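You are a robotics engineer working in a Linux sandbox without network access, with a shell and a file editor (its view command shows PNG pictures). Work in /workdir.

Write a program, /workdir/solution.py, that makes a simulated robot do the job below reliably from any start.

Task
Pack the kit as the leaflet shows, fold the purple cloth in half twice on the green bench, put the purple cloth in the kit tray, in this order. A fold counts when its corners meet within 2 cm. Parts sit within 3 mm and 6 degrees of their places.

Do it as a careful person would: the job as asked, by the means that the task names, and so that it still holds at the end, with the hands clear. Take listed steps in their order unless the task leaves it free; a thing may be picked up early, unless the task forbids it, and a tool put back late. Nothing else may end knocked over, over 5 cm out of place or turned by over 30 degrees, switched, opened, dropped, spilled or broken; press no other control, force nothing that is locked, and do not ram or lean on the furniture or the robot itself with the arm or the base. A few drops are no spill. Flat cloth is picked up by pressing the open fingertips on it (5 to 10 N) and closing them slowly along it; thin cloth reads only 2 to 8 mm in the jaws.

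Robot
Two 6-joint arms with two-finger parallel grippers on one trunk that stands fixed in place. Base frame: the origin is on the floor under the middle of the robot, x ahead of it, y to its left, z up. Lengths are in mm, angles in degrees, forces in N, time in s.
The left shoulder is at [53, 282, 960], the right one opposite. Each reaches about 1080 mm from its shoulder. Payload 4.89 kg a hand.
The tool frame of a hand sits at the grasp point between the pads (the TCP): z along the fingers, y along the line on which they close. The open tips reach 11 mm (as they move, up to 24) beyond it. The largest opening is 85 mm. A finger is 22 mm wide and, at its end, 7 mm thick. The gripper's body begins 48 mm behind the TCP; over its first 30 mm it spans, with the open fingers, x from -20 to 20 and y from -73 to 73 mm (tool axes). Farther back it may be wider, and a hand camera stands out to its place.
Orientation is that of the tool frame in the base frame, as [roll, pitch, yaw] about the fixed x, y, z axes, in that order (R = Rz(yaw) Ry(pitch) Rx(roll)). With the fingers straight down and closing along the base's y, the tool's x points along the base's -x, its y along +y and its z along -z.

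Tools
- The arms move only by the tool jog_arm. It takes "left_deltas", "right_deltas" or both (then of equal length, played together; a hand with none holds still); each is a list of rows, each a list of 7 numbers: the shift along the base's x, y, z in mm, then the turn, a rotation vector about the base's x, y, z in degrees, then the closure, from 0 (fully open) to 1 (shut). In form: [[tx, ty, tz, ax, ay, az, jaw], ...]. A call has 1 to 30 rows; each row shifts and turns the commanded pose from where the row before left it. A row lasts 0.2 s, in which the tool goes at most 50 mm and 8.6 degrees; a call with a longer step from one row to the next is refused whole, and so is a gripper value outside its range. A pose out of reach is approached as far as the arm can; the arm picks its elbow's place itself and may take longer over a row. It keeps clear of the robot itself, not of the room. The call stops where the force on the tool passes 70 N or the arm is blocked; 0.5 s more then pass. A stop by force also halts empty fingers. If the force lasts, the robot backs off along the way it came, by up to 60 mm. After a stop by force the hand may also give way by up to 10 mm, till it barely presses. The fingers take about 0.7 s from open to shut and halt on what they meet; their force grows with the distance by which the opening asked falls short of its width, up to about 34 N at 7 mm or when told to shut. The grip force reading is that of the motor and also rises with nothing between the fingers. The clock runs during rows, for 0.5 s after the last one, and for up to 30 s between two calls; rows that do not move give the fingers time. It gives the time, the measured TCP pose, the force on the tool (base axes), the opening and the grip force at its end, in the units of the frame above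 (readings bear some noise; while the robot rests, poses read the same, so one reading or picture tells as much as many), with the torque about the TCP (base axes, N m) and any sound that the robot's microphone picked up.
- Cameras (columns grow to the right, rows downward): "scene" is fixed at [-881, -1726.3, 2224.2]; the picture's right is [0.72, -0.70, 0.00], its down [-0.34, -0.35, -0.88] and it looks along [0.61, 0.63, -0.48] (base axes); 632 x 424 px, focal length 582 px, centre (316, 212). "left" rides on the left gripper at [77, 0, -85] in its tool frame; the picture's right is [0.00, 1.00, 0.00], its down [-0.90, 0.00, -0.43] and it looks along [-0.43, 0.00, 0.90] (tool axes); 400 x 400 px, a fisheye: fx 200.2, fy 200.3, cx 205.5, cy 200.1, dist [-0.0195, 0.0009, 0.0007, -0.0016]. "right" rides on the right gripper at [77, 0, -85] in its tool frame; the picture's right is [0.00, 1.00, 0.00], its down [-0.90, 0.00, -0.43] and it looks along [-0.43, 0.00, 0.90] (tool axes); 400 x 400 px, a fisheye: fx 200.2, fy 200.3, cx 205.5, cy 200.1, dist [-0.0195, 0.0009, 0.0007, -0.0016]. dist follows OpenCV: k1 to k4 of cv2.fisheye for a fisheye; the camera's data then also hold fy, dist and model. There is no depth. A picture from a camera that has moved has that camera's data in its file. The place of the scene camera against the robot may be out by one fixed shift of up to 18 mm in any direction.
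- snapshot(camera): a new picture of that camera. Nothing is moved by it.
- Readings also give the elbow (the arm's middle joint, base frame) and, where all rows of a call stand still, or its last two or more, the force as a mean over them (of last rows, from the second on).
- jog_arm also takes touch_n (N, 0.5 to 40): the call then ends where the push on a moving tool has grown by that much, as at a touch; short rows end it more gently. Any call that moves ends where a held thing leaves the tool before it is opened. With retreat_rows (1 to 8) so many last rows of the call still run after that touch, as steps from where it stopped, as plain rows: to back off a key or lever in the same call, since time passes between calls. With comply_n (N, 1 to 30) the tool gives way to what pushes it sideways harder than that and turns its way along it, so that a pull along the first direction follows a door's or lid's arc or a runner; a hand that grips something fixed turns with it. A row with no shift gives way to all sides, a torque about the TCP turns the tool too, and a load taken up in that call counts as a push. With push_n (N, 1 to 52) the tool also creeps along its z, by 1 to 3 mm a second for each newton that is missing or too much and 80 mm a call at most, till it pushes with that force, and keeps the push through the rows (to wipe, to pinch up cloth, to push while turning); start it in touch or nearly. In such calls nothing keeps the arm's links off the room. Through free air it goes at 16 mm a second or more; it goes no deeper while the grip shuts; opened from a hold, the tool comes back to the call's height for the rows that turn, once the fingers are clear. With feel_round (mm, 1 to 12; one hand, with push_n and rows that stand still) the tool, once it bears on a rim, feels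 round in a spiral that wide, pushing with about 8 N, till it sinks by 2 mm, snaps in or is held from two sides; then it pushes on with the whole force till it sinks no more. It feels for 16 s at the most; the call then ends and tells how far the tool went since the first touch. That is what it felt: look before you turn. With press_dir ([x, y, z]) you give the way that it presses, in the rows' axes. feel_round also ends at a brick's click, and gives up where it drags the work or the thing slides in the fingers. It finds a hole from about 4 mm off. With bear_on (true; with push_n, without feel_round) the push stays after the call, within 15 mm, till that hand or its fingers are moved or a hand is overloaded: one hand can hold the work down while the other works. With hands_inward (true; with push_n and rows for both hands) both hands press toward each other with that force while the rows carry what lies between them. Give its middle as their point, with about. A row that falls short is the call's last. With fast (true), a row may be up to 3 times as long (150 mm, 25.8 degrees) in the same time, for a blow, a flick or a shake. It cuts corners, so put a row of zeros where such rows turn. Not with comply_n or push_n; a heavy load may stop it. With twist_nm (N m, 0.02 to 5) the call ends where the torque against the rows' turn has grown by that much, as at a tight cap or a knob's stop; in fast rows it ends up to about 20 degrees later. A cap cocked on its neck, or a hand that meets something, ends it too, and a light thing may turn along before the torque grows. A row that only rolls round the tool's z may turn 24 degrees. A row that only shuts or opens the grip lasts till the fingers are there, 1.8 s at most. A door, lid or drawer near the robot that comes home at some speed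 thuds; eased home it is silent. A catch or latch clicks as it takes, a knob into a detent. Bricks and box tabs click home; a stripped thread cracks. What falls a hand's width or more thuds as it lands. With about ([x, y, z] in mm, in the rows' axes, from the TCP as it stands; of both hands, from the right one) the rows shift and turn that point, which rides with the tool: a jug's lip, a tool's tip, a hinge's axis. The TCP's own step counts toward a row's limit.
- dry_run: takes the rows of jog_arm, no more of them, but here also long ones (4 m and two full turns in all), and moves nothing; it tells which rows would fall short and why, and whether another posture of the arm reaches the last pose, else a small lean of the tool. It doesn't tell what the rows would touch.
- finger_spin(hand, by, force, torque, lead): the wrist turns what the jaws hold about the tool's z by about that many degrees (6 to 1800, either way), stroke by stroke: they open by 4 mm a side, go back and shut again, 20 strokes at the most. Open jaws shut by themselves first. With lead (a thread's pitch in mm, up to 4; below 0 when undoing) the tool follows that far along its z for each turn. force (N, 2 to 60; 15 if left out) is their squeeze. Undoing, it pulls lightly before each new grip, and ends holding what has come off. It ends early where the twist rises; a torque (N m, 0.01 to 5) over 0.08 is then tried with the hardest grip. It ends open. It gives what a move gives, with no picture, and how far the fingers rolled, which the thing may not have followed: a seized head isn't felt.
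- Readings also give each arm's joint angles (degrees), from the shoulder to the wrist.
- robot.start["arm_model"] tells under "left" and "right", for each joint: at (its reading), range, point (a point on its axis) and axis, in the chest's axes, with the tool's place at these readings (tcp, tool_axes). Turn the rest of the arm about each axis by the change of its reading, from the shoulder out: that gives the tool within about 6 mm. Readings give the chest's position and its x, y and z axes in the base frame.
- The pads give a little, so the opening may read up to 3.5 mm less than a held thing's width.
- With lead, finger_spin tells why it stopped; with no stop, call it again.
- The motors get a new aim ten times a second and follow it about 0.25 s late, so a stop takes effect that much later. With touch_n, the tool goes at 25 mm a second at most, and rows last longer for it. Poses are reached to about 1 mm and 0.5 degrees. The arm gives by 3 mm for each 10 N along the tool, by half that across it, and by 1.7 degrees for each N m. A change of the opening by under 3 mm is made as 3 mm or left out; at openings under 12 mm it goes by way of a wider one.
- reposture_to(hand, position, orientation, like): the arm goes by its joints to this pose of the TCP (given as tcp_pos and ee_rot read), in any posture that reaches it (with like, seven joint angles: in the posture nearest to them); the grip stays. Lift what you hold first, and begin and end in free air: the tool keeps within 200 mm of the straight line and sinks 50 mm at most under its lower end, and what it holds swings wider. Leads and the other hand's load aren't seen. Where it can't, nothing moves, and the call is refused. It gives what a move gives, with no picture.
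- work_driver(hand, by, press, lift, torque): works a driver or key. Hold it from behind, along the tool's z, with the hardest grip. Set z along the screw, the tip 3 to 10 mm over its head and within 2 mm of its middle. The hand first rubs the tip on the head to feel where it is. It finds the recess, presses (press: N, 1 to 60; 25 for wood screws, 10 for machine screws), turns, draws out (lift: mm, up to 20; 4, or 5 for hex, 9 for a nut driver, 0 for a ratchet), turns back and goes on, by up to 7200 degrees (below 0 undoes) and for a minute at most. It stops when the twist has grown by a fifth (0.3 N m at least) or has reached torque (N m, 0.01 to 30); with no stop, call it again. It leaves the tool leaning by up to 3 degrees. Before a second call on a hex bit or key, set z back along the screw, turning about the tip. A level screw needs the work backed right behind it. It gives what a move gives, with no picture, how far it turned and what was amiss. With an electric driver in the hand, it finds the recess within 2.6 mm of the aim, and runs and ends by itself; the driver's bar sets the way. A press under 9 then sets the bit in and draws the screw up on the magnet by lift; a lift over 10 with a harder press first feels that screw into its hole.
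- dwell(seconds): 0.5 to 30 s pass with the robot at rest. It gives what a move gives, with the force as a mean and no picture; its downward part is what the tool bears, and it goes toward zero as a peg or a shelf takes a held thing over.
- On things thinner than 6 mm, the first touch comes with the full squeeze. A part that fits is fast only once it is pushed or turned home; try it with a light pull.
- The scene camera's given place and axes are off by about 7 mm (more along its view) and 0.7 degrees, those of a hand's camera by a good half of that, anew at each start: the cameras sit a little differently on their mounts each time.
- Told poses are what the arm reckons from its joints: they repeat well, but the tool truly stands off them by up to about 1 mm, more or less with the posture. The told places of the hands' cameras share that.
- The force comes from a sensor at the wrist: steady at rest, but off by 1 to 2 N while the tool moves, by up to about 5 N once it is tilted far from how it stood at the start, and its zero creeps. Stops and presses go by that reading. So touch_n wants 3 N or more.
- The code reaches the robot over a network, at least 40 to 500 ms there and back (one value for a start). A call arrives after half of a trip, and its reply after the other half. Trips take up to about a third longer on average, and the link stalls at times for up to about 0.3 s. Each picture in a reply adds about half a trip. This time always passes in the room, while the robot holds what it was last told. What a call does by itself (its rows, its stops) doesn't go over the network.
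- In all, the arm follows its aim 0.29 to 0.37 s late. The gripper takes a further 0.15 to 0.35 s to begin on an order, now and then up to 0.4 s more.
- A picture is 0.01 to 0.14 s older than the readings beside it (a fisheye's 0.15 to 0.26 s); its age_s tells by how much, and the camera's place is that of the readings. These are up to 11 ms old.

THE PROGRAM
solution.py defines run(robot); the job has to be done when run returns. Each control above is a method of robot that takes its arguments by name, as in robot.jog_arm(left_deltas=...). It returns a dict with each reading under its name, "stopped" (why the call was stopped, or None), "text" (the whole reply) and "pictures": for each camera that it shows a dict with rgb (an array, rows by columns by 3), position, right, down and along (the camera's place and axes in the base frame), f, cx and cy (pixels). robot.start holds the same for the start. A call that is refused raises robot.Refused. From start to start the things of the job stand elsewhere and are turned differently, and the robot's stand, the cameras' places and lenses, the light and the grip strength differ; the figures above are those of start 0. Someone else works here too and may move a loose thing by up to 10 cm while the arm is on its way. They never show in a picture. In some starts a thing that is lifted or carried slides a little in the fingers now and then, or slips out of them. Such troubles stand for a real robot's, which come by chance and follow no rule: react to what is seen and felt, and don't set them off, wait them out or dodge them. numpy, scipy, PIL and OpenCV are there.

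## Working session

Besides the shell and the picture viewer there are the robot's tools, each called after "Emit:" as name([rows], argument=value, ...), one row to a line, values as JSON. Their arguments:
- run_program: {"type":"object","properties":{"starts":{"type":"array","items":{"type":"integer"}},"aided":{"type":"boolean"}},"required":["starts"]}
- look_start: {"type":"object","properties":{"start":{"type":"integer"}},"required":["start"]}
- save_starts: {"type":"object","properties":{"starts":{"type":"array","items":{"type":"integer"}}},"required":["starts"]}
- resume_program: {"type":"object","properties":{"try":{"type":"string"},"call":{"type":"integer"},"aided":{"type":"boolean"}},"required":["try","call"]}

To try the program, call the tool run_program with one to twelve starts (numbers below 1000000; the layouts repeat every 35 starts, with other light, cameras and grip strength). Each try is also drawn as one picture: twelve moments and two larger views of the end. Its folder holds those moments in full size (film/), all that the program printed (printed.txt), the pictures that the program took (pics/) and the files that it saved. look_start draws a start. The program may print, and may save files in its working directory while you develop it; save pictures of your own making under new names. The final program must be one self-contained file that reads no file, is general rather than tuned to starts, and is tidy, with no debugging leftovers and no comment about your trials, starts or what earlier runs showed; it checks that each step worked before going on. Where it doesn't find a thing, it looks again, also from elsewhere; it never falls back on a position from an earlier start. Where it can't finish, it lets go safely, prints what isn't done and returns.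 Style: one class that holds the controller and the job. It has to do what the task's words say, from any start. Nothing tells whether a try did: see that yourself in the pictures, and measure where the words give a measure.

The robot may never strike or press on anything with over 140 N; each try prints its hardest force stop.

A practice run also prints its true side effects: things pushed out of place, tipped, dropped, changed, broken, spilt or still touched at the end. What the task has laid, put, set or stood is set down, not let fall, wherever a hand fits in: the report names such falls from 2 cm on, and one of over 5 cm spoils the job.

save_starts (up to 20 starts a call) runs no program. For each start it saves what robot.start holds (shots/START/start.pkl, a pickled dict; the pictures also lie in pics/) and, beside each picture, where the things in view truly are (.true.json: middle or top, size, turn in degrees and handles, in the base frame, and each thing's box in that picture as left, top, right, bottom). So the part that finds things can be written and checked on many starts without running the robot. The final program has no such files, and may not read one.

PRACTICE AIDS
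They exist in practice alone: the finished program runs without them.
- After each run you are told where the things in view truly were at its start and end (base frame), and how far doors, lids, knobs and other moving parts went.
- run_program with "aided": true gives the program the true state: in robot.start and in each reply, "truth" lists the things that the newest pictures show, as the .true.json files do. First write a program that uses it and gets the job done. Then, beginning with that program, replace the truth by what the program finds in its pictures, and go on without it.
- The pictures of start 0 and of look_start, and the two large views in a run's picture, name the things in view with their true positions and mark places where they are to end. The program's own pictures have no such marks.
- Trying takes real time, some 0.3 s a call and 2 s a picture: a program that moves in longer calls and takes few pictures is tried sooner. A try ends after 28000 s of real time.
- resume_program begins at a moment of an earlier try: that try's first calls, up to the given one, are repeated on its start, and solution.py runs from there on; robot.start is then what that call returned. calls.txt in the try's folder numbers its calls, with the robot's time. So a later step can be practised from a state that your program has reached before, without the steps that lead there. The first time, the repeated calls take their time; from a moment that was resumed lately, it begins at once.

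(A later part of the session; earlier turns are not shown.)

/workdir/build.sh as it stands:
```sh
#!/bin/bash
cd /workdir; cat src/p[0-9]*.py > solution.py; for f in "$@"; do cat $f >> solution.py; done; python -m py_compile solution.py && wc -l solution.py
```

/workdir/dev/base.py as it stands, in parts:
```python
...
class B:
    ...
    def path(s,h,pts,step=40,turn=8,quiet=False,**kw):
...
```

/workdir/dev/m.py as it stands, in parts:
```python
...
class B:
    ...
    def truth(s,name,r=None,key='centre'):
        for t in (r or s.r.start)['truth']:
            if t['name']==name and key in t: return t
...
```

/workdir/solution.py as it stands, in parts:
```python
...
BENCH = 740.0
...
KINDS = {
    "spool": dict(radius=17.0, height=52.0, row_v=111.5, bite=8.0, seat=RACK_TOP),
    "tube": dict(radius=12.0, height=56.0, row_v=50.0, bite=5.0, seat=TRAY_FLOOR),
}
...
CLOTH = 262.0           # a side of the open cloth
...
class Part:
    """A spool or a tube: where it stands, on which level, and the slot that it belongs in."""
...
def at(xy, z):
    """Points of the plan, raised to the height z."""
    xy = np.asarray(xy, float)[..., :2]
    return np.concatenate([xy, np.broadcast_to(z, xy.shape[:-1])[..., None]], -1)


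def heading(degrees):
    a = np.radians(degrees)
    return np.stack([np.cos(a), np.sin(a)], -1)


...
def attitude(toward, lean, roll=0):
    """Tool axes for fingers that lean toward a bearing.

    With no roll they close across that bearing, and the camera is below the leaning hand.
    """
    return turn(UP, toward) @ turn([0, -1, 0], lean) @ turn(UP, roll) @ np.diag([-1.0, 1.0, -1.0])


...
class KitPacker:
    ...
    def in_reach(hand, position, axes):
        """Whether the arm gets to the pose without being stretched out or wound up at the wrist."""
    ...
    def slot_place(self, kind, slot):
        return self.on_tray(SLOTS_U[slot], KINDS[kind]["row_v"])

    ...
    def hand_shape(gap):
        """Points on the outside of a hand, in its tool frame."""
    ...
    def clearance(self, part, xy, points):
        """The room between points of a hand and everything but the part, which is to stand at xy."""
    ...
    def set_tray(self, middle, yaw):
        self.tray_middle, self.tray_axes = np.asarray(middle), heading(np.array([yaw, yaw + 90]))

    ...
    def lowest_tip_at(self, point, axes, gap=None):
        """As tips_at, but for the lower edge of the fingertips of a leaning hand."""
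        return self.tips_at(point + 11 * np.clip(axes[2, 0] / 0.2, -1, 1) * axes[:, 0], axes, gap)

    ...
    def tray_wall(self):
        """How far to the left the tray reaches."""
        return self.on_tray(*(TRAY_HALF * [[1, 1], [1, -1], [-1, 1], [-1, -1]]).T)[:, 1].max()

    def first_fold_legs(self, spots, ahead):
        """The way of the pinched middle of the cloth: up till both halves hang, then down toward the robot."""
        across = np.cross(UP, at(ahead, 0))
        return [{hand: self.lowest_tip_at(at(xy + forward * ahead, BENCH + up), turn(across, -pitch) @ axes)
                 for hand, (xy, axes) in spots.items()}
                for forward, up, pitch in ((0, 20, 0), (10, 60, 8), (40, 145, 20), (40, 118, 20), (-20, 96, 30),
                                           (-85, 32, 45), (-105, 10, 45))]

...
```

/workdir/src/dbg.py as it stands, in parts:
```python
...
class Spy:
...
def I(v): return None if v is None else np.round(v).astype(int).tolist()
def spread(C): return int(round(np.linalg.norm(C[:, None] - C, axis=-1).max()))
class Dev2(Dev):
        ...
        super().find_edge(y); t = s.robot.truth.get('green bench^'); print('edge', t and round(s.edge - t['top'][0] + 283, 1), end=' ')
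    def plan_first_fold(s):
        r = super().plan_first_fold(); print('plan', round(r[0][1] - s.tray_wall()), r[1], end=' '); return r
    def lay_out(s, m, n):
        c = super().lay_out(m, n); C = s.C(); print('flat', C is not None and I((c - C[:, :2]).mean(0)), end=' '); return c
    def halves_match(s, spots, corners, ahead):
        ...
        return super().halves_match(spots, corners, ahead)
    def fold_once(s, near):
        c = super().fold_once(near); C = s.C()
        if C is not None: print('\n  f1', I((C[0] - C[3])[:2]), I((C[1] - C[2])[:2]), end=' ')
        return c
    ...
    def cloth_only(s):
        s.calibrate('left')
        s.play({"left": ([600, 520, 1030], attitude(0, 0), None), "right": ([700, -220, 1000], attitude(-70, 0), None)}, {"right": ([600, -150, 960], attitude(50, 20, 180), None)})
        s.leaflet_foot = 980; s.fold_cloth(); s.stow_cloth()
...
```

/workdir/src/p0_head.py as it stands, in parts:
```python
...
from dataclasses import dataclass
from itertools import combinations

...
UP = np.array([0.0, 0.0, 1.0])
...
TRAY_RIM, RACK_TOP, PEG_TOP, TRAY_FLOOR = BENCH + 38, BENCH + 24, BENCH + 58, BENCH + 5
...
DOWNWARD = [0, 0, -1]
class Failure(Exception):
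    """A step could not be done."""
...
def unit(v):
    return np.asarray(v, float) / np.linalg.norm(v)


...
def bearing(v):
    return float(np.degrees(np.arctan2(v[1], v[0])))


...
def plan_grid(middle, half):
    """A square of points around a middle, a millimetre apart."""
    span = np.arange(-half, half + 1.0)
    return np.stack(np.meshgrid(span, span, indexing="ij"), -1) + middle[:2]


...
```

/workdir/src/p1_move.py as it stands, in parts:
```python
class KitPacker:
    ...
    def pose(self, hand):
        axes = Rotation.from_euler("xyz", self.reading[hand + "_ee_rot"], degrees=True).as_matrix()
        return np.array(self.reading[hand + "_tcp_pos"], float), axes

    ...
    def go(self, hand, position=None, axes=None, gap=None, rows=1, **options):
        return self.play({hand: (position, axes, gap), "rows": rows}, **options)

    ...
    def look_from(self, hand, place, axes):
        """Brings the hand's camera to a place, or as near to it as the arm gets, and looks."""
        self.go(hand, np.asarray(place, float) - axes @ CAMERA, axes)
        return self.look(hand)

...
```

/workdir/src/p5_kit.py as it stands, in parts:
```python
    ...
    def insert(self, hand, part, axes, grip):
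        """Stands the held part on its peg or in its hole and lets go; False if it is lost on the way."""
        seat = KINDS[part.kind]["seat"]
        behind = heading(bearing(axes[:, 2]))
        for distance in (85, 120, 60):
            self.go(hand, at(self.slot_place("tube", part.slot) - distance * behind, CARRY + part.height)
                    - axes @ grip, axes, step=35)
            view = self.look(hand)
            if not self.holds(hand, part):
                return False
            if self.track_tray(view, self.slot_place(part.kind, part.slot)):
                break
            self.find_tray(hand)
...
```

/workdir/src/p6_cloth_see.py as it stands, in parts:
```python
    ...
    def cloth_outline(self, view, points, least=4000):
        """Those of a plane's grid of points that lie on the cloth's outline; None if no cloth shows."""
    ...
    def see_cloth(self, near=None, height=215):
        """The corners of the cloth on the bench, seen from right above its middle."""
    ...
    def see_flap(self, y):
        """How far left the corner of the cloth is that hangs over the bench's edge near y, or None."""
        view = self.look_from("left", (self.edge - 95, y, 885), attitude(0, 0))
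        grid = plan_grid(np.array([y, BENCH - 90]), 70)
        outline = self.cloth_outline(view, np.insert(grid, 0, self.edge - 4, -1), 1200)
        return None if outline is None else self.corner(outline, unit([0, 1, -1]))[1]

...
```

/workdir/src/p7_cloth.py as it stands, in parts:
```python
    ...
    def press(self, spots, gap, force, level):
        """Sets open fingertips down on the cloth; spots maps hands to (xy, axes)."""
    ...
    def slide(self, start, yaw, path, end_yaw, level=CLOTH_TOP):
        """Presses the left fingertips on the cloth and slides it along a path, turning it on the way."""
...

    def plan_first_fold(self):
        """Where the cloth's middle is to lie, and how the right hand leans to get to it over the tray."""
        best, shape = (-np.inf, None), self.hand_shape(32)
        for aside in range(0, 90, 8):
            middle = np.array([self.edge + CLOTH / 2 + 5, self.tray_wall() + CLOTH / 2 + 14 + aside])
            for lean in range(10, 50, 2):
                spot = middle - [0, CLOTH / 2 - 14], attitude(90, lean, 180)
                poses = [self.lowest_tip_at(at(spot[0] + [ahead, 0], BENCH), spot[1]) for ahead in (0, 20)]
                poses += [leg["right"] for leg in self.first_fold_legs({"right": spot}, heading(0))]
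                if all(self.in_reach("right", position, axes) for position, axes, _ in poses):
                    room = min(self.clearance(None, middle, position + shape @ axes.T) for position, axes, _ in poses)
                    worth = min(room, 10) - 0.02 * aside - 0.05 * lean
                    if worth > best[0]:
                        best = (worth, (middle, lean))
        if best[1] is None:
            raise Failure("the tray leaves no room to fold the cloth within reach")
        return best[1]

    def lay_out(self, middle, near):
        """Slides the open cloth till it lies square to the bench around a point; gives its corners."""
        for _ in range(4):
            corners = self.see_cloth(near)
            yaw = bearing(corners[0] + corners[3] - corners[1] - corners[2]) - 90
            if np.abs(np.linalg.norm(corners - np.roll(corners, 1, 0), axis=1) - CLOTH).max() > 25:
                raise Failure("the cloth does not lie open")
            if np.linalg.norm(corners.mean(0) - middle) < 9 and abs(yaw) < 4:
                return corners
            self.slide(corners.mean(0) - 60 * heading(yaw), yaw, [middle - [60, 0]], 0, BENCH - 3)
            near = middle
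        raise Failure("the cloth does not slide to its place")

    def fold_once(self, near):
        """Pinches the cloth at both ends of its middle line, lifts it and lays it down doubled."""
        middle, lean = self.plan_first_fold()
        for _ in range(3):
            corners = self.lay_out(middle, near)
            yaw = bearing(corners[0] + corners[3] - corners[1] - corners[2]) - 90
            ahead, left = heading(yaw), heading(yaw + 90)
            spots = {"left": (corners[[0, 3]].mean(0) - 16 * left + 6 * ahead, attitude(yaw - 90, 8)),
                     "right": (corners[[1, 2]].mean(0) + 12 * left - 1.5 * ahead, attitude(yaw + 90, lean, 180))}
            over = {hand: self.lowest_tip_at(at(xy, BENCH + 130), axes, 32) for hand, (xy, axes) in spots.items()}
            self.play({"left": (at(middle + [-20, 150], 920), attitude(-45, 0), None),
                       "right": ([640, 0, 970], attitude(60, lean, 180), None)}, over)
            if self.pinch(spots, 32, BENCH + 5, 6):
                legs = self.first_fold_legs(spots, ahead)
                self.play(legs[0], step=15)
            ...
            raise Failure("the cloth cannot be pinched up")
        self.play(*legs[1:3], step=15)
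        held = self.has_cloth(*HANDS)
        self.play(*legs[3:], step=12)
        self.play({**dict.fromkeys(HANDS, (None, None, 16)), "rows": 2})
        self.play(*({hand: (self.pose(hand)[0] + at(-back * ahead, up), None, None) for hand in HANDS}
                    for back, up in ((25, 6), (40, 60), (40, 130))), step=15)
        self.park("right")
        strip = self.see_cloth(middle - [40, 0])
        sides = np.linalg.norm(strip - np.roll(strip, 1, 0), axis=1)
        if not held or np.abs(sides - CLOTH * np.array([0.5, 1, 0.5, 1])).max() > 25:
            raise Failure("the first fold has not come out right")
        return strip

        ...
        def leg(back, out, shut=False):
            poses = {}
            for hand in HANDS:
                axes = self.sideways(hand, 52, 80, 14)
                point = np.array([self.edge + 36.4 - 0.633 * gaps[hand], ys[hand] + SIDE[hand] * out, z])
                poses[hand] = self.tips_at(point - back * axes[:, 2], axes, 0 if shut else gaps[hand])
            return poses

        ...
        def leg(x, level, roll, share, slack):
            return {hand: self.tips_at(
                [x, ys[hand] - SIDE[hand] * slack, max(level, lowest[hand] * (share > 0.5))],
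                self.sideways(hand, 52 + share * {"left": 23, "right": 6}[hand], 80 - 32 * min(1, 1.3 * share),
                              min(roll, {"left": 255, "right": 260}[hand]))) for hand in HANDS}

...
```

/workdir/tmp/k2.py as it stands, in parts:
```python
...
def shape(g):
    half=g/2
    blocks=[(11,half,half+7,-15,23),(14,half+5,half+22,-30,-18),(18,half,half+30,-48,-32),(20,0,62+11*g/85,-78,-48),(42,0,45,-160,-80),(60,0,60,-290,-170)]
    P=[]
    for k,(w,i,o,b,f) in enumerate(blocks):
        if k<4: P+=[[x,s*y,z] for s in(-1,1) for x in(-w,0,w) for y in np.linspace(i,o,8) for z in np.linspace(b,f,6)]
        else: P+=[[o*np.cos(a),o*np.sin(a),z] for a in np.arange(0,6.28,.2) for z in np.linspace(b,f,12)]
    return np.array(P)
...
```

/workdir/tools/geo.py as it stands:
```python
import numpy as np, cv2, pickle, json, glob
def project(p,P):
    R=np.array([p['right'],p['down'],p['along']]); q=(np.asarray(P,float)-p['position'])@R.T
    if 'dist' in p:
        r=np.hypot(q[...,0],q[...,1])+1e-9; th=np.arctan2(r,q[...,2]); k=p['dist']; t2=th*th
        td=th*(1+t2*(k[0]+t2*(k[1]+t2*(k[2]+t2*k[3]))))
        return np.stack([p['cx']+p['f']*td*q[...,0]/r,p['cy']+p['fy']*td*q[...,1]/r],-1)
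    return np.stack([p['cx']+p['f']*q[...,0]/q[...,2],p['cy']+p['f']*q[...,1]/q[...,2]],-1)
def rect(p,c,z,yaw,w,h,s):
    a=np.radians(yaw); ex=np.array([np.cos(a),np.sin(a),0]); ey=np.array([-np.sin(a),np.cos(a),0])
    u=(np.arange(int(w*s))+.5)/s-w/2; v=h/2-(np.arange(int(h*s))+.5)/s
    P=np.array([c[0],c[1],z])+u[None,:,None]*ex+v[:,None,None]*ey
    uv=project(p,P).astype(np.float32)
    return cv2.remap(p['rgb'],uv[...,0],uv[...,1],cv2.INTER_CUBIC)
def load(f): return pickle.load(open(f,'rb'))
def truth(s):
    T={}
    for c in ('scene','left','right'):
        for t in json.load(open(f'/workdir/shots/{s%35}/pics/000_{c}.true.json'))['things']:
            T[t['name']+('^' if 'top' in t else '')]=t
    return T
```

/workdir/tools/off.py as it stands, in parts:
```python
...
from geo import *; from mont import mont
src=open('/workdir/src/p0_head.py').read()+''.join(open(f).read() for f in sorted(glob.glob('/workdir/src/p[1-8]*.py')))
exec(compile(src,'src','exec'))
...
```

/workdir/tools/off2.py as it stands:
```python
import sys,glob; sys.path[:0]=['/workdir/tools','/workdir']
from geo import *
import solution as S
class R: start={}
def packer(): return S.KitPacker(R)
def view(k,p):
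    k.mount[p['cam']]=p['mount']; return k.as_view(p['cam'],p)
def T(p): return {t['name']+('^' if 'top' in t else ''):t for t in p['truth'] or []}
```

```bash
cd /workdir; cat > tmp/t2.py <<'E'
import sys; sys.path[:0]=['/workdir/tools']
from off2 import *
t=truth(31); print(t['kit tray']); print(t['green bench^'])
for s in range(35):
    t=truth(s); tr=t['kit tray']; b=t['green bench^']
    sp=[v for k,v in t.items() if 'spool' in k or 'tube' in k]
    print(s, round(b['top'][0]-283), np.round(tr['centre'][:2]), round(tr.get('turn',tr.get('yaw',0))), np.round(t['purple cloth']['centre'][:2]), end=' | ' if s%2==0 else '\n')
m=pickle.load(open('shots/0/start.pkl','rb'))['arm_model']['right']
print([ (j['range']) for j in m['joints']] if 'joints' in m else m)
E
python tmp/t2.py
```

```text
{'name': 'kit tray', 'centre': [815.0, 64.0, 769.0], 'size': [224.0, 290.0, 58.0], 'yaw': 85.0, 'tilt': 0, 'foot_top_z': [740.0, 798.0], 'box': [258, 182, 374, 296]}
{'name': 'green bench', 'top': [925.0, 260.0, 740.0], 'size': [1280.0, 530.0], 'yaw': -90.0}
0 592 [782. 114.] -85 [805. 388.] | 1 642 [843. 102.] -89 [845. 407.]
2 592 [779. 111.] -90 [847. 415.] | 3 592 [780. 107.] -92 [833. 392.]
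4 592 [783. 128.] -90 [797. 443.] | 5 592 [769. 120.] -88 [780. 447.]
6 642 [830.  59.] -89 [851. 364.] | 7 642 [823.  48.] -86 [868. 353.]
8 592 [781.  61.] -91 [849. 367.] | 9 592 [763. 101.] -89 [825. 412.]
10 592 [791.  38.] -93 [824. 363.] | 11 642 [838.  61.] -87 [866. 339.]
12 642 [835. 112.] -92 [848. 364.] | 13 592 [783. 112.] -88 [789. 409.]
14 592 [772.  44.] -100 [783. 332.] | 15 592 [786.  93.] -96 [808. 392.]
16 592 [771.  57.] -93 [777. 360.] | 17 592 [786. 123.] -90 [816. 399.]
18 642 [831.  72.] -92 [872. 364.] | 19 592 [794. 153.] -89 [820. 468.]
20 642 [825.  70.] -91 [847. 385.] | 21 592 [772.  56.] -94 [789. 372.]
22 592 [789.  42.] -92 [814. 339.] | 23 642 [814.  53.] -90 [803. 316.]
24 592 [782. 113.] -91 [793. 403.] | 25 642 [821.  39.] -92 [806. 372.]
26 592 [792.  72.] -91 [856. 343.] | 27 592 [783. 138.] -89 [785. 463.]
28 642 [817.  42.] -87 [864. 376.] | 29 592 [770. 111.] -92 [800. 409.]
30 592 [789.  61.] -94 [795. 362.] | 31 642 [815.  64.] 85 [816. 399.]
32 592 [780.  91.] -90 [847. 419.] | 33 642 [829.  66.] -94 [842. 373.]
34 592 [780. 122.] -90 [825. 390.] | {'at': [3.45, 14.47, 0.0, 93.13, 107.62, 90.05, 3.42], 'range': [[-170.0, 170.0], [-95.0, 112.0], [0.0, 0.0], [2.0, 164.0], [-66.0, 273.0], [-170.0, 170.0], [-175.0, 175.0]], 'point': [[60.0, -420.0, 0.0], [51.7, -282.3, 0.0], [51.7, -282.3, 0.0], [165.6, -406.6, 411.5], [538.6, -384.2, 292.9], [531.0, -257.4, 292.9], [630.8, -251.5, 193.0]], 'axis': [[0.0, 0.0, 1.0], [-0.0601, 0.9982, 0.0], [0.0, 0.0, 0.0], [-0.0601, 0.9982, 0.0], [0.0601, -0.9982, 0.0], [-0.9982, -0.0601, -0.0002], [0.0003, -0.0008, -1.0]], 'slides': [False, False, False, False, False, False, False], 'tcp': [630.8, -251.6, 50.9], 'tool_axes': [[-1.0, -0.0005, -0.0003], [-0.0005, 1.0, -0.0008], [0.0003, -0.0008, -1.0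]]}
```

```bash
cd /workdir; cat > tmp/t3.py <<'E'
import sys; sys.path[:0]=['/workdir/tools']
from off2 import *
from solution import *
def setup(E,x,y,yaw):
    k=packer(); k.edge=E; k.set_tray([x,y],yaw); k.leaflet_foot=980+(E-592)
    k.parts=[Part(kind,np.zeros(3),k.slot_place(kind,s),KINDS[kind]['seat'],s,True) for kind in KINDS for s in range(5)]
    return k
def rooms(k,yaw,over=0):
    out=[]; shape=k.hand_shape(32); ahead,left=heading(yaw),heading(yaw+90); half=CLOTH/2*(np.cos(np.radians(yaw))+abs(np.sin(np.radians(yaw))))
    for aside in range(0,130,8):
        middle=np.array([k.edge+half+5-over,k.tray_wall()+half+14+aside])
        for lean in range(6,50,2):
            spot=middle-left*(CLOTH/2-14),attitude(90+yaw,lean,180)
            poses=[k.lowest_tip_at(at(spot[0]+a*ahead,BENCH),spot[1]) for a in (0,20)]+[l['right'] for l in k.first_fold_legs({'right':spot},ahead)]
            if all(k.in_reach('right',p,a) for p,a,_ in poses):
                room=[k.clearance(None,middle,p+shape@a.T) for p,a,_ in poses]
                out.append((min(min(room),10)-.02*aside-.05*lean,round(min(room)),int(np.argmin(room)),aside,lean))
    return max(out)[1:] if out else None
if __name__=='__main__':
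  for E,x,y,yw in ((642,815,102,85),(642,815,64,85),(642,815,150,85),(642,835,112,-92),(642,835,160,-92),(642,835,200,-92),(592,794,153,-89),(592,794,220,-89),(592,720,153,-89),(642,790,150,-89)):
    k=setup(E,x,y,yw); print(E,x,y,yw,[(yaw,rooms(k,yaw)) for yaw in (0,-10,-20,-30)],'over30',[(yaw,rooms(k,yaw,30)) for yaw in (0,-20)])
E
python tmp/t3.py
```

```text
642 815 102 85 [(0, (-10, 0, 16, 42)), (-10, (-1, 0, 16, 40)), (-20, (11, 1, 8, 36)), (-30, (13, 1, 0, 34))] over30 [(0, (1, 0, 8, 28)), (-20, (18, 0, 0, 26))]
642 815 64 85 [(0, (6, 0, 32, 34)), (-10, (12, 0, 16, 30)), (-20, (19, 0, 0, 26)), (-30, (23, 1, 0, 26))] over30 [(0, (13, 1, 8, 18)), (-20, (26, 0, 0, 20))]
642 815 150 85 [(0, None), (-10, None), (-20, None), (-30, None)] over30 [(0, (-11, 1, 0, 44)), (-20, (2, 1, 0, 38))]
642 835 112 -92 [(0, (0, 0, 8, 40)), (-10, (10, 1, 24, 44)), (-20, (14, 1, 0, 34)), (-30, (17, 1, 0, 34))] over30 [(0, (10, 0, 16, 30)), (-20, (19, 1, 0, 28))]
642 835 160 -92 [(0, None), (-10, None), (-20, None), (-30, None)] over30 [(0, (-2, 1, 8, 44)), (-20, (9, 1, 8, 42))]
642 835 200 -92 [(0, None), (-10, None), (-20, None), (-30, None)] over30 [(0, None), (-20, None)]
592 794 153 -89 [(0, (10, 1, 24, 38)), (-10, (11, 1, 8, 34)), (-20, (15, 1, 0, 32)), (-30, (18, 1, 0, 32))] over30 [(0, (10, 0, 8, 24)), (-20, (21, 1, 0, 24))]
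592 794 220 -89 [(0, None), (-10, None), (-20, None), (-30, None)] over30 [(0, (-2, 0, 8, 46)), (-20, (6, 1, 0, 44))]
592 720 153 -89 [(0, (2, 0, 24, 38)), (-10, (8, 0, 8, 34)), (-20, (11, 1, 0, 32)), (-30, (18, 1, 0, 32))] over30 [(0, (10, 0, 8, 24)), (-20, (21, 1, 0, 24))]
642 790 150 -89 [(0, None), (-10, None), (-20, (1, 1, 0, 48)), (-30, (9, 1, 8, 48))] over30 [(0, (0, 1, 16, 42)), (-20, (11, 1, 0, 36))]
```

```bash
cd /workdir; for d in runs/050_* runs/051_start13; do echo $d; grep -E "^  f[123]" $d/printed.txt | cut -c1-200; done; cat dev/z.py | head -120
```

```text
runs/050_start0
  f1 [3, 6] [4, 2] seen [0, 2] [1, 1] far [-1, 2] flap ([3, -6, 6], [12, 3, -1]) 1191, in fold_twice
runs/050_start12
  f1 [4, 6] [-1, 1] seen [0, 1] [0, 1] far [0, -1] flap ([9, -7, 1], [14, 3, -5]) far [-3, -2] 
  f2 12 x [3, 1, 1, -5] y [2, 0, 2, -6] z [11, 0, 0, 7] seen [6, 6]
  f3 28 x [14, -10, -1, -2] y [-1, 2, 9, -10] z [20, 6, 16, 10] 
runs/050_start14
  f1 [3, 8] [1, 0] seen [-2, 2] [-2, 2] far [-1, -1] flap ([7, -5, -4], [13, 4, -11]) far [-3, 0] 
  f2 30 x [-1, 1, 0, -1] y [21, -9, -9, -3] z [0, 0, 0, 1] seen [-4, 19]
  f3 23 x [12, -5, -4, -3] y [12, -4, -5, -3] z [5, 5, 7, 4] 
runs/050_start19
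  f1 [5, 9] [9, 7] seen [2, 4] [-1, 0]    #63 STOP stopped in row 2 (left hand): the held thing left the tool; the commanded pose is now the measured one
runs/050_start25
  f1 [1, 8] [6, 5] seen [-1, 4] [1, 3]    #57 STOP stopped in row 2 (left hand): the held thing left the tool; the commanded pose is now the measured one
  f2 19 x [4, -2, 2, -4] y [10, -4, -10, 4] z [0, 0, 0, 0] seen [3, 11]
  f3 29 x [15, -8, -8, 0] y [5, -5, -1, 0] z [20, 5, 9, 18] 
runs/050_start3
  f1 [5, 7] [6, 4] seen [1, 3] [1, 2]    #69 STOP stopped in row 2 (left hand): the held thing left the tool; the commanded pose is now the measured one
  f2 25 x [0, 0, 2, -2] y [15, -5, -10, 0] z [0, 0, 0, 0] seen [-1, 14]
  f3 32 x [9, -3, -5, -1] y [16, -12, -2, -2] z [17, 5, 16, 15] 
runs/050_start31
  f1 [5, 8] [8, 5] seen [2, 3] [3, 3]    #57 STOP stopped in row 2 (left hand): the held thing left the tool; the commanded pose is now the measured one
runs/050_start6
  f1 [4, 4] [2, 4] seen [0, 1] [-1, -1] far [0, -1] flap ([1, -6, 5], [12, 3, -1]) far [-1, -1] 
  f2 20 x [4, 1, 1, -5] y [10, -2, -2, -6] z [16, 0, 1, 10] seen [8, 17]
  f3 27 x [8, -2, -2, -4] y [12, -7, -2, -4] z [22, 5, 18, 19] 
runs/051_start13
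  f1 [6, 4] [-4, 2]  #344 STOP row 2 (left hand): the held thing left the tool;  far [2, 1] flap 1.8 far [1, 0] 
  f2 10 x [4, -1, 2, -5] y [3, -2, -1, -1] z [2, 0, 1, 2] seen [5, 4]
  f3 17 x [1, 1, -3, 1] y [7, -5, 5, -6] z [17, 5, 15, 15] The kit is packed, and the folded cloth lies in the tray.
import os,json
def variant():
    for f in sorted(os.listdir('/workdir/tmp/q')):
        try: os.rename('/workdir/tmp/q/'+f,'/workdir/tmp/qd/'+f)
        except OSError as e: print(e); continue
        return json.load(open('/workdir/tmp/qd/'+f))
def prd(b,tag,D):
    C=corners(b,'left',tag); M=C-C.mean(0); T=np.array([-D[1],D[0]]); z=I(C[:,2]-741)
    print('  ',tag,spread(C),'D',I(M[:,:2]@D),'T',I(M[:,:2]@T),*(['z',z] if max(z)>5 or min(z)<-2 else []),b.t['lies_open']); return C
def straddle(b,C,s,g=85,f=8,lean=0,rel='press',n=12):
    mid=np.array(b.t['centre'][:2]); k=C[:,:2].mean(0); D=unit(k-mid); p=k-D*s; A=att(ang(D),0,0); print('   straddle',s,g,f,lean,rel); prd(b,'was',D)
    b.pinch({L:p},{L:A},g,f,n=n,z=746); print('   gap',b.last['left_finger_gap'],end=''); prd(b,'got',D); b.snap('right','got')
    Lh=184-s; A2=att(ang(D),-lean,0)
    b.tips([{L:(P3(p-D*15,790),A)},{L:(P3(p-D*Lh*.8,765+Lh),A2)}],step=12); C=prd(b,'hang',D); b.snap('right','hang')
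    b.tips([{L:(P3(p-D*Lh*.8,745+Lh-15),A2)},{L:(P3(p-D*Lh*.45,745+Lh*.62),A2)},{L:(P3(p-D*5,775),A)},{L:(P3(p+D*10,752),A)}],step=10); b.snap('right','down')
    if rel=='press':
        b.move([{L:(None,None,None),'n':5}],push_n=4,press_dir=[0,0,-1]); b.move([{L:(None,None,g),'n':10}],push_n=4,press_dir=[0,0,-1])
    else: b.move([{L:(None,None,50),'n':6}])
    q=b.pose(L)[0]; b.move([{L:(q+[0,0,45],None,None)},{L:(P3(mid+[30,0],880),att(0,0,0),85)}],step=20); return prd(b,'f3',D)
def gen(b,C,u,v,th,g,f=8,rel='press',drag=10):
    """u,v: inward from the four-corner point along x and y; th: closing direction, 0 = along x, 90 = along y, 45 = along the diagonal"""
    mid=np.array(b.t['centre'][:2]); K=np.array(b.t['corners'])[:,:2]; k=C[:,:2].mean(0); D=unit(k-mid)
    ex=rz(45)[:2,:2]@D; ey=rz(-45)[:2,:2]@D
    p=k-ex*u-ey*v; c=ex*np.cos(np.radians(th))+ey*np.sin(np.radians(th)); a=(ang(c)-90+135)%180-135; A=att(a,0,0); print('  GEN',u,v,th,g,f,rel,drag,end=''); 
    b.pinch({L:p},{L:A},g,f,n=max(6,g//7),z=748); print(' gap',b.last['left_finger_gap']); prd(b,'got',D); b.snap('right','got')
    r=np.linalg.norm(mid-p); W=unit(mid-p+1e-3)*min(1,r/30); Lh=r+80
    b.tips([{L:(P3(p+W*15,790),A)},{L:(P3(p+W*Lh*.8,765+Lh),A)}],step=12); C=prd(b,'hang',D); b.snap('right','hang')
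    b.tips([{L:(P3(p+W*Lh*.8,745+Lh-15),A)},{L:(P3(p+W*Lh*.45,745+Lh*.62),A)},{L:(P3(p+W*5,775),A)},{L:(P3(p-W*drag,754),A)}],step=10); b.snap('right','down')
    if rel=='press':
        b.move([{L:(None,None,None),'n':5}],push_n=5,press_dir=[0,0,-1]); b.move([{L:(None,None,g),'n':10}],push_n=5,press_dir=[0,0,-1])
    else: b.move([{L:(None,None,40),'n':6}])
    q=b.pose(L)[0]; b.move([{L:(q+[0,0,45],None,None)},{L:(P3(mid+[30,0],880),att(0,0,0),85)}],step=20); return prd(b,'f3',D)
def spy(b):
    m=b.t['centre']; b.move([{'right':([m[0]-190,m[1]-200,860],att(50,65,0),None)}])
def gen(b,C,u,v,th,g,f=8,rel=30,over=15,hz=35,zl=8):
    mid=np.array(b.t['centre'][:2]); k=C[:,:2].mean(0); D=unit(k-mid)
    ex=rz(45)[:2,:2]@D; ey=rz(-45)[:2,:2]@D
    p=k-ex*u-ey*v; c=ex*np.cos(np.radians(th))+ey*np.sin(np.radians(th)); a=(ang(c)-90+135)%180-135; A=att(a,0,0); print('  GEN',u,v,th,g,f,rel,over,hz,zl,end=''); 
    b.pinch({L:p},{L:A},g,f,n=max(6,g//7),z=748); print(' gap',b.last['left_finger_gap'],end=''); print(' got',spread(corners(b,L,'got')),end='')
    r=np.linalg.norm(mid-p); W=unit(mid-p+1e-3); Lh=r+80
    b.tips([{L:(P3(p+W*15,790),A)},{L:(P3(p+W*Lh*.6,765+Lh),A)}],step=12); C=prd(b,'hang',D); b.snap('right','hang')
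    if u>90: seq=[(Lh*.9,Lh+10),(Lh*.6,Lh-40),(Lh*.2,Lh*.45),(-15,25),(-over,zl)]; o=-W
    else: seq=[(Lh*.6,Lh-35),(Lh*.3,Lh*.55),(-over,hz),(0,zl)]
    b.tips([{L:(P3(p+W*x,741+z),A)} for x,z in seq],step=10); b.snap('right','down'); prd(b,'down',D)
    if rel=='press':
        b.move([{L:(None,None,None),'n':5}],push_n=3,press_dir=[0,0,-1]); b.move([{L:(None,None,g),'n':10}],push_n=3,press_dir=[0,0,-1])
    else: b.move([{L:(None,None,rel),'n':6}])
    q=b.pose(L)[0]; b.move([{L:(q+[0,0,45],None,None)},{L:(P3(mid+[30,0],880),att(0,0,0),85)}],step=20); return prd(b,'f3',D)
def fold2s(b,C,oh=65,bite=26,sq=12,wd=(10,24,6),short=14,gs=(48,66),dy=22):
    E,wall=edge(b); zr=45 if side_y(b)-40-wall<90 else 20
    C=over(b,C,oh); k=(C[0]+C[3])/2; zt=min(k[2]+11,688); ys,C=side(b,k[1],k[1]-132,zt,bite,gs=gs)
    flip(b,C,ys,zt,[1,2],zr,sq,wd,short,lambda C:dict.fromkeys(H,(C[1:3,0].mean()-short,C[1:3,1].mean()-dy-ys['left']))); return prc(b,'f2',X,Y)
import builtins
def quiet(f,*a,**k):
    global print
    print=lambda *a,**k:builtins.print(*a,**k) if any('STOP' in str(x) or 'REACH' in str(x) for x in a) else None
    try: return f(*a,**k)
    finally: print=builtins.print
def fold2m(b,C,oh=65,bite=26,sq=12,wd=(10,24,6),short=14,gs=(66,48),dy=22,zr=None):
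    E,wall=edge(b); zr=zr or (45 if side_y(b)-40-wall<90 else 16)
    p=C[:,:2].mean(0); d=unit((C[0]+C[3]-C[1]-C[2])[:2]); n=np.array([d[1],-d[0]]); m=p-n*62; yc=side_y(b)
    slide(b,m,ang(n),[[E+135,wall+160],[E+135,wall+150],[E+135,yc]],-90,g=80); C=corners(b,L,'spun')
    far,near=(C[0]+C[3])[:2]/2,(C[1]+C[2])[:2]/2; n=unit(far-near); d=np.array([-n[1],n[0]]); m=near+n*(oh+25)+d*66
    slide(b,m,ang(n),[E+25,yc],0,g=80); C=corners(b,L,'over')
    k=(C[1]+C[2])/2; zt=min(k[2]+11,688); ys,C=side(b,k[1]+132,k[1],zt,bite,gs=gs)
    flip(b,C,ys,zt,[0,3],zr,sq,wd,short,lambda C:dict.fromkeys(H,(C[[0,3],0].mean()-short,C[[0,3],1].mean()+dy-ys['right']))); return corners(b,L,'f2')
def totray(b,C,s=20,g=70,f=8,rel=30,zl=6,over=5):
    mid=np.array(b.t['centre'][:2]); k=C[:,:2].mean(0); D=unit(k-mid); p=k-D*s; A=att(ang(D),0,0); print('  TRAY',s,g,f,rel,zl,over,end='')
    b.pinch({L:p},{L:A},g,f,n=max(6,g//7),z=748); print(' gap',b.last['left_finger_gap'],end='')
    b.tips([{L:(P3(p-D*15,790),A)},{L:(P3(p-D*90,920),A)},{L:(P3(p-D*90,990),A)}],step=14); prd(b,'hang',D)
    t=b.truth('kit tray',b.snap('scene','s'),key='top'); yaw=(t['yaw']+180)%180-90; c=np.array(t['top'][:2]); R=rz(yaw)[:2,:2]
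    D=R@unit(np.sign(D)); A=att(ang(D),0,0); q=c+R@[-3,-15*np.sign(D[1])]+D*(92-s)
    b.move([{'right':([600,-250,950],None,None)}])
    b.tips([{L:(P3(q-D*95,990),A)}],step=25)
    b.tips([{L:(P3(q-D*x,746+z),A)} for x,z in ((95,160),(92,119),(46,85),(-over,25),(0,zl))],step=10); prd(b,'down',D)
    b.move([{L:(None,None,rel),'n':6}])
    q=b.pose(L)[0]; b.move([{L:(q+[0,0,60],None,None)},{L:(P3(c+[30,0],890),att(0,0,0),85)}],step=20); C=prd(b,'f3',D); K=(np.array(b.t['corners'])[:,:2]-c)@R
    print('   in tray',I((np.array(b.t['centre'][:2])-c)@R),I((C[:,:2].mean(0)-c)@R),'x',I([K[:,0].min(),K[:,0].max()]),b.t['top_z'])
def lip(b,C,oh=28,s=60,way=1,drag=28,T=78,g=64,lean=22):
    E,wall=edge(b); K=np.array(b.t['corners'])[:,:2]; x0=np.sort(K[:,0])[:2].mean(); k=C[:,:2].mean(0); print('  LIP',oh,s,way,drag,T,g,'len',I(k[0]-x0),end='')
    m=np.array([x0+72,k[1]-66]); slide(b,m,0,m+[E-oh-x0,0],0,g=76); C=corners(b,L,'edge'); y=C[:,1].mean()-s; print(' edge',spread(C),I(C[:,0].mean()-E),end='')
    b.move([{'right':([560,-50,950],att(60,20,-90),None)},{'right':([E-60,y-200,830],att(70,65,-180),None)}])
    R=att(0,T,90)
    def w(x,z,gap): return {L:(np.array([E+x,y,z])-R[:,2]*24,R,gap)}
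    b.move([{L:([E-20,y,860],att(0,20,60),g)},{L:([E-90,y,790],R,None)},w(-45,742,g)],step=30)
    b.move([w(-3,742,g)],step=10); b.r.dwell(seconds=.5); b.snap('right','lip'); b.snap(L,'lip')
    b.move([{**w(-3,742,0),'n':8},{'n':3}]); print(' gap',b.last['left_finger_gap'],I(b.last['left_contact_force']),end=''); b.snap('right','got'); print(' got',spread(corners(b,L,'got')))
    b.move([tip([E+8,y,775],att(0,55,90)),tip([E+55,y,835],att(0,20,90)),tip([E+90,y,880],att(0,0,90)),tip([E+90,y,935],att(0,0,90))],step=14); b.r.dwell(seconds=1); b.snap('right','hang3')
    C=corners(b,L,'hang3'); M=C-C.mean(0); print('   hang',spread(C),'x',I(M[:,0]),'y',I(M[:,1]),'z',I(M[:,2]),'at',I(C.mean(0)-[E+90,y,935]))
    b.move([{'right':([560,-200,950],att(60,20,-180),85)}])
    t=b.truth('kit tray',b.snap('scene','s'),key='top'); yaw=(t['yaw']+180)%180-90; c=np.array(t['top'][:2]); R=rz(yaw)[:2,:2]; Lh=132-oh+3
    def w(u,z,l): return tip(P3(c+R@[s-64,way*(u+53)],745+z),att(yaw-90*way,l,90*way))
    u=-Lh-drag
    b.move([w(u,190,5)],step=25); b.r.dwell(seconds=1)
    b.move([w(u,Lh+4,10),w(u+58,Lh-20,15),w(-20,32,lean),w(0,10,lean)],step=11); prc(b,'laid3',X,Y)
    b.move([{L:(None,None,24),'n':3}]); q=b.pose(L)[0]
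    b.move([{L:(q+P3(R@[0,14*way],25),None,None)},{L:(q+P3(R@[0,18*way],60),None,None)}],step=8)
    b.move([{L:(P3(c+[30,0],890),att(0,0,0),85)}]); C=prc(b,'f3',X,Y); K=(np.array(b.t['corners'])[:,:2]-c)@R
    print('   in tray',I((np.array(b.t['centre'][:2])-c)@R),I((C[:,:2].mean(0)-c)@R),'x',I([K[:,0].min(),K[:,0].max()]),b.t['top_z'])
def lip(b,C,oh=28,s=60,way=1,drag=28,side=15,br=20,T=60,g=64,lean=22):
    E,wall=edge(b); K=np.array(b.t['corners'])[:,:2]; x0=np.sort(K[:,0])[:2].mean(); k=C[:,:2].mean(0); print('  LIP',oh,s,way,drag,side,br,T,g,'len',I(k[0]-x0),end='')
    m=np.array([x0+72,k[1]-66]); slide(b,m,0,m+[E-oh-x0,0],0,g=76); C=corners(b,L,'edge'); y=C[:,1].mean()-s; print(' edge',spread(C),I(C[:,0].mean()-E),end='')
    b.move([{'right':([560,-50,950],att(60,20,-90),None)},{'right':([E-20,y-330,860],att(80,65,-180),None)}])
    R=att(br,T,90); x=-3-11*abs(np.sin(np.radians(br)))
    def w(back,gap): return {L:(np.array([E+x,y,742])-R[:,2]*24-R[:,2]*[1,1,.3]*back,R,gap)}
    b.move([{L:([E-20,y,860],att(br,20,60),g)},{L:(w(45,g)[L][0]+[0,0,50],R,None)},w(45,g)],step=30)
    b.move([w(0,g)],step=10); b.r.dwell(seconds=.5); b.snap('right','lip'); b.snap(L,'lip')
    b.move([{**w(0,0),'n':8},{'n':3}]); print(' gap',b.last['left_finger_gap'],I(b.last['left_contact_force']),end=''); b.snap('right','got'); print(' got',spread(corners(b,L,'got')))
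    V=about([1,0,0],side)@att(0,0,90)
    b.move([tip([E+8,y,775],ry(-45)@V),tip([E+55,y,835],ry(-20)@V),tip([E+90,y,880],V),tip([E+90,y,935],V)],step=14); b.r.dwell(seconds=1); b.snap('right','hang3')
    C=corners(b,L,'hang3'); M=C-C.mean(0); print('   hang',spread(C),'x',I(M[:,0]),'y',I(M[:,1]),'z',I(M[:,2]),'at',I(C.mean(0)-[E+90,y,935]))
    b.move([{'right':([560,-200,950],att(60,20,-180),85)}])
    t=b.truth('kit tray',b.snap('scene','s'),key='top'); yaw=(t['yaw']+180)%180-90; c=np.array(t['top'][:2]); R=rz(yaw)[:2,:2]; Lh=132-oh+3
    def w(u,z,l): return tip(P3(c+R@[64-s,way*(u+53)],745+z),rz(yaw-90)@ry(-way*l)@V)
    u=-Lh-drag
    b.move([w(u,190,5)],step=25); b.r.dwell(seconds=1)
    b.move([w(u,Lh+4,10),w(u+58,Lh-20,15),w(-20,32,lean),w(0,10,lean)],step=11); prc(b,'laid3',X,Y)
    b.move([{L:(None,None,24),'n':3}]); q=b.pose(L)[0]
    b.move([{L:(q+P3(R@[0,14*way],25),None,None)},{L:(q+P3(R@[0,18*way],60),None,None)}],step=8)
    b.move([{L:(P3(c+[30,0],890),att(0,0,0),85)}]); C=prc(b,'f3',X,Y); K=(np.array(b.t['corners'])[:,:2]-c)@R
```

```bash
cd /workdir; python - <<'E'
import re
def sub(f,a,b):
    s=open(f).read(); assert s.count(a)==1,(f,a,s.count(a)); open(f,'w').write(s.replace(a,b))
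sub('src/p6_cloth_see.py','''(self.edge - 95, y, 885), attitude(0, 0))
        grid = plan_grid(np.array([y, BENCH - 90]), 70)
        outline = self.cloth_outline(view, np.insert(grid, 0, self.edge - 4, -1), 1200)''','''(self.edge - 120, y, 875), attitude(0, 0))
        grid = plan_grid(np.array([y, BENCH - 75]), 70)
        outline = self.cloth_outline(view, np.insert(grid, 0, self.edge, -1), 800)''')
sub('src/p5_kit.py','''        behind = heading(bearing(axes[:, 2]))
''','''        behind = heading(bearing(axes[:, 0]))       # stop short of the rack, so that the part does not hide it
''')
s=open('src/p7_cloth.py').read()
a=s.index('    def plan_first_fold'); b=s.index('    def fold_once')
s=s[:a]+'''    def plan_first_fold(self):
        """Where the cloth's middle is to lie, how it is to be turned, and how the right hand leans
        to get to it over the packed tray."""
        best, shape = (-np.inf, None), self.hand_shape(32)
        for yaw, nearer, aside, lean in product((0, -10, -20), (0, 22), range(0, 72, 8), range(10, 50, 2)):
            ahead, left = heading(yaw), heading(yaw + 90)
            xy = np.array([self.edge + CLOTH / 2 + 5 - nearer, self.tray_wall() + 28 - CLOTH / 2 * ahead[1] + aside])
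            axes = attitude(yaw + 90, lean, 180)
            cost = 0.02 * aside + 0.05 * lean + 0.25 * nearer - 0.3 * yaw
            if 10 - cost <= best[0]:
                continue
            poses = [self.lowest_tip_at(at(xy + forward * ahead, BENCH), axes) for forward in (0, 20)]
            poses += [leg["right"] for leg in self.first_fold_legs({"right": (xy, axes)}, ahead)]
            if all(self.in_reach("right", *pose[:2]) for pose in poses):
                worth = min(10, *(self.clearance(None, xy, pose[0] + shape @ pose[1].T) for pose in poses)) - cost
                if worth > best[0]:
                    best = (worth, (xy + (CLOTH / 2 - 14) * left, yaw, lean))
        if best[1] is None:
            raise Failure("the tray leaves no room to fold the cloth within reach")
        return best[1]

    @staticmethod
    def yaw_of(corners):
        return bearing(corners[0] + corners[3] - corners[1] - corners[2]) - 90

    def lay_out(self, middle, yaw, near):
        """Slides the open cloth till it lies around a point, turned as asked; gives its corners."""
        for _ in range(4):
            corners = self.see_cloth(near)
            now = self.yaw_of(corners)
            if np.abs(np.linalg.norm(corners - np.roll(corners, 1, 0), axis=1) - CLOTH).max() > 25:
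                raise Failure("the cloth does not lie open")
            if np.linalg.norm(corners.mean(0) - middle) < 9 and abs(now - yaw) < 4:
                return corners
            self.slide(corners.mean(0) - 60 * heading(now), now, [middle - 60 * heading(yaw)], yaw, BENCH - 3)
            near = middle
        raise Failure("the cloth does not slide to its place")

'''+s[b:]
open('src/p7_cloth.py','w').write(s)
sub('src/p7_cloth.py','''        middle, lean = self.plan_first_fold()
        for _ in range(3):
            corners = self.lay_out(middle, near)
            yaw = bearing(corners[0] + corners[3] - corners[1] - corners[2]) - 90
''','''        middle, turned, lean = self.plan_first_fold()
        for _ in range(3):
            corners = self.lay_out(middle, turned, near)
            yaw = self.yaw_of(corners)
''')
sub('src/p7_cloth.py','strip = self.see_cloth(middle - [40, 0])','strip = self.see_cloth(middle - 40 * ahead)')
sub('src/p0_head.py','import combinations','import combinations, product')
sub('src/dbg.py',"round(r[0][1] - s.tray_wall()), r[1], end","round(r[0][1] - s.tray_wall()), round(r[0][0] - s.edge), r[1:], end")
sub('src/dbg.py',"def lay_out(s, m, n):\n        c = super().lay_out(m, n)","def lay_out(s, *a):\n        c = super().lay_out(*a)")
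E
./build.sh src/dbg.py; cat > tmp/t4.py <<'E'
import sys,time; sys.path[:0]=['/workdir/tools','/workdir/tmp']
from t3 import *
for E,x,y,yw in ((642,815,102,85),(642,815,64,85),(642,815,130,85),(642,835,112,-92),(642,843,102,-89),(642,835,160,-92),(592,794,153,-89),(592,794,220,-89),(592,720,153,-89),(642,790,150,-89),(592,782,114,-85),(642,830,59,-89)):
    k=setup(E,x,y,yw); t=time.time()
    try: r=k.plan_first_fold(); print(E,x,y,yw,(r[0]-[E,k.tray_wall()]).round(),r[1:],round(time.time()-t,1))
    except Failure as e: print(E,x,y,e)
E
python tmp/t4.py
```

```text
1279 solution.py
642 815 102 85 [176. 191.] (-20, 38) 0.5
642 815 64 85 [156. 182.] (-10, 30) 0.3
642 815 130 85 [154. 207.] (-20, 44) 0.4
642 835 112 -92 [156. 182.] (-10, 40) 0.3
642 843 102 -89 [156. 174.] (-10, 34) 0.2
642 835 160 -92 [154. 183.] (-20, 44) 0.3
592 794 153 -89 [136. 169.] (0, 38) 0.1
592 794 220 -89 [114. 145.] (0, 46) 0.3
592 720 153 -89 [156. 174.] (-10, 34) 0.3
642 790 150 -89 [154. 191.] (-20, 42) 0.4
592 782 114 -85 [136. 145.] (0, 24) 0.1
642 830 59 -89 [136. 153.] (0, 24) 0.1
```

```bash
cd /workdir; cat tools/q.py; cat > src/x1.py <<'E'
import os, json
def variant():
    for f in sorted(os.listdir('/workdir/tmp/q')):
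        try: os.rename('/workdir/tmp/q/'+f,'/workdir/tmp/qd/'+f)
        except OSError as e: continue
        return json.load(open('/workdir/tmp/qd/'+f))
class X(Dev2):
    def prc(s, tag, D=None):
        C = s.C()
        if C is None: return
        M = C - C.mean(0); D = unit(C[:, :2].mean(0) - s.robot.truth['purple cloth']['centre'][:2]); T = np.array([-D[1], D[0]])
        print('\n ', tag, spread(C), 'D', I(M[:, :2] @ D), 'T', I(M[:, :2] @ T), 'z', I(C[:, 2] - C[:, 2].min()), end=' ')
    def pat(s, s0, s1, g0, g1, f):
        C = s.C(); k = C[:, :2].mean(0); D = unit(k - s.robot.truth['purple cloth']['centre'][:2]); A = attitude(bearing(D), 0)
        s.press({'left': (k - s0 * D, A)}, g0, f, TRAY_FLOOR + 8)
        p = s.pose('left')[0]
        if s1 != s0 or g0 != g1: s.go('left', p + at((s0 - s1) * D, 0), None, g1, rows=8, push_n=f, press_dir=DOWNWARD)
        s.go('left', s.pose('left')[0] + 50 * UP, step=15)
        s.look_from('left', at(k - 60 * D, 930), A); s.prc(f'pat{s0, s1, g0, g1, f}')
    def stow_cloth(s):
        super().stow_cloth()
        for v in s.v: s.pat(*v)
SAVE = False
def run(robot):
    d = X(Spy(robot)); d.v = variant()
    try: d.cloth_only()
    except Exception: print(traceback.format_exc()[-500:])
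E
./build.sh src/dbg.py src/x1.py; mkdir -p tmp/q tmp/qd; python - <<'E'
import json
P=dict(a=[8,8,0,0,6],b=[18,18,20,20,6],c=[28,28,0,44,5],d=[60,8,14,14,3],e=[4,30,10,10,3],f=[35,35,0,0,10])
for i,s in enumerate('ab ba ca da ea fa ac bd ce db ed fb'.split()):
    json.dump([P[c] for c in s],open(f'/workdir/tmp/q/{i:02d}','w'))
E
```

```text
import sys,json,time
for i,a in enumerate(sys.argv[1:]): json.dump(eval(a),open(f'/workdir/tmp/q/{int(time.time())}_{i:02d}.json','w'))
1306 solution.py
```

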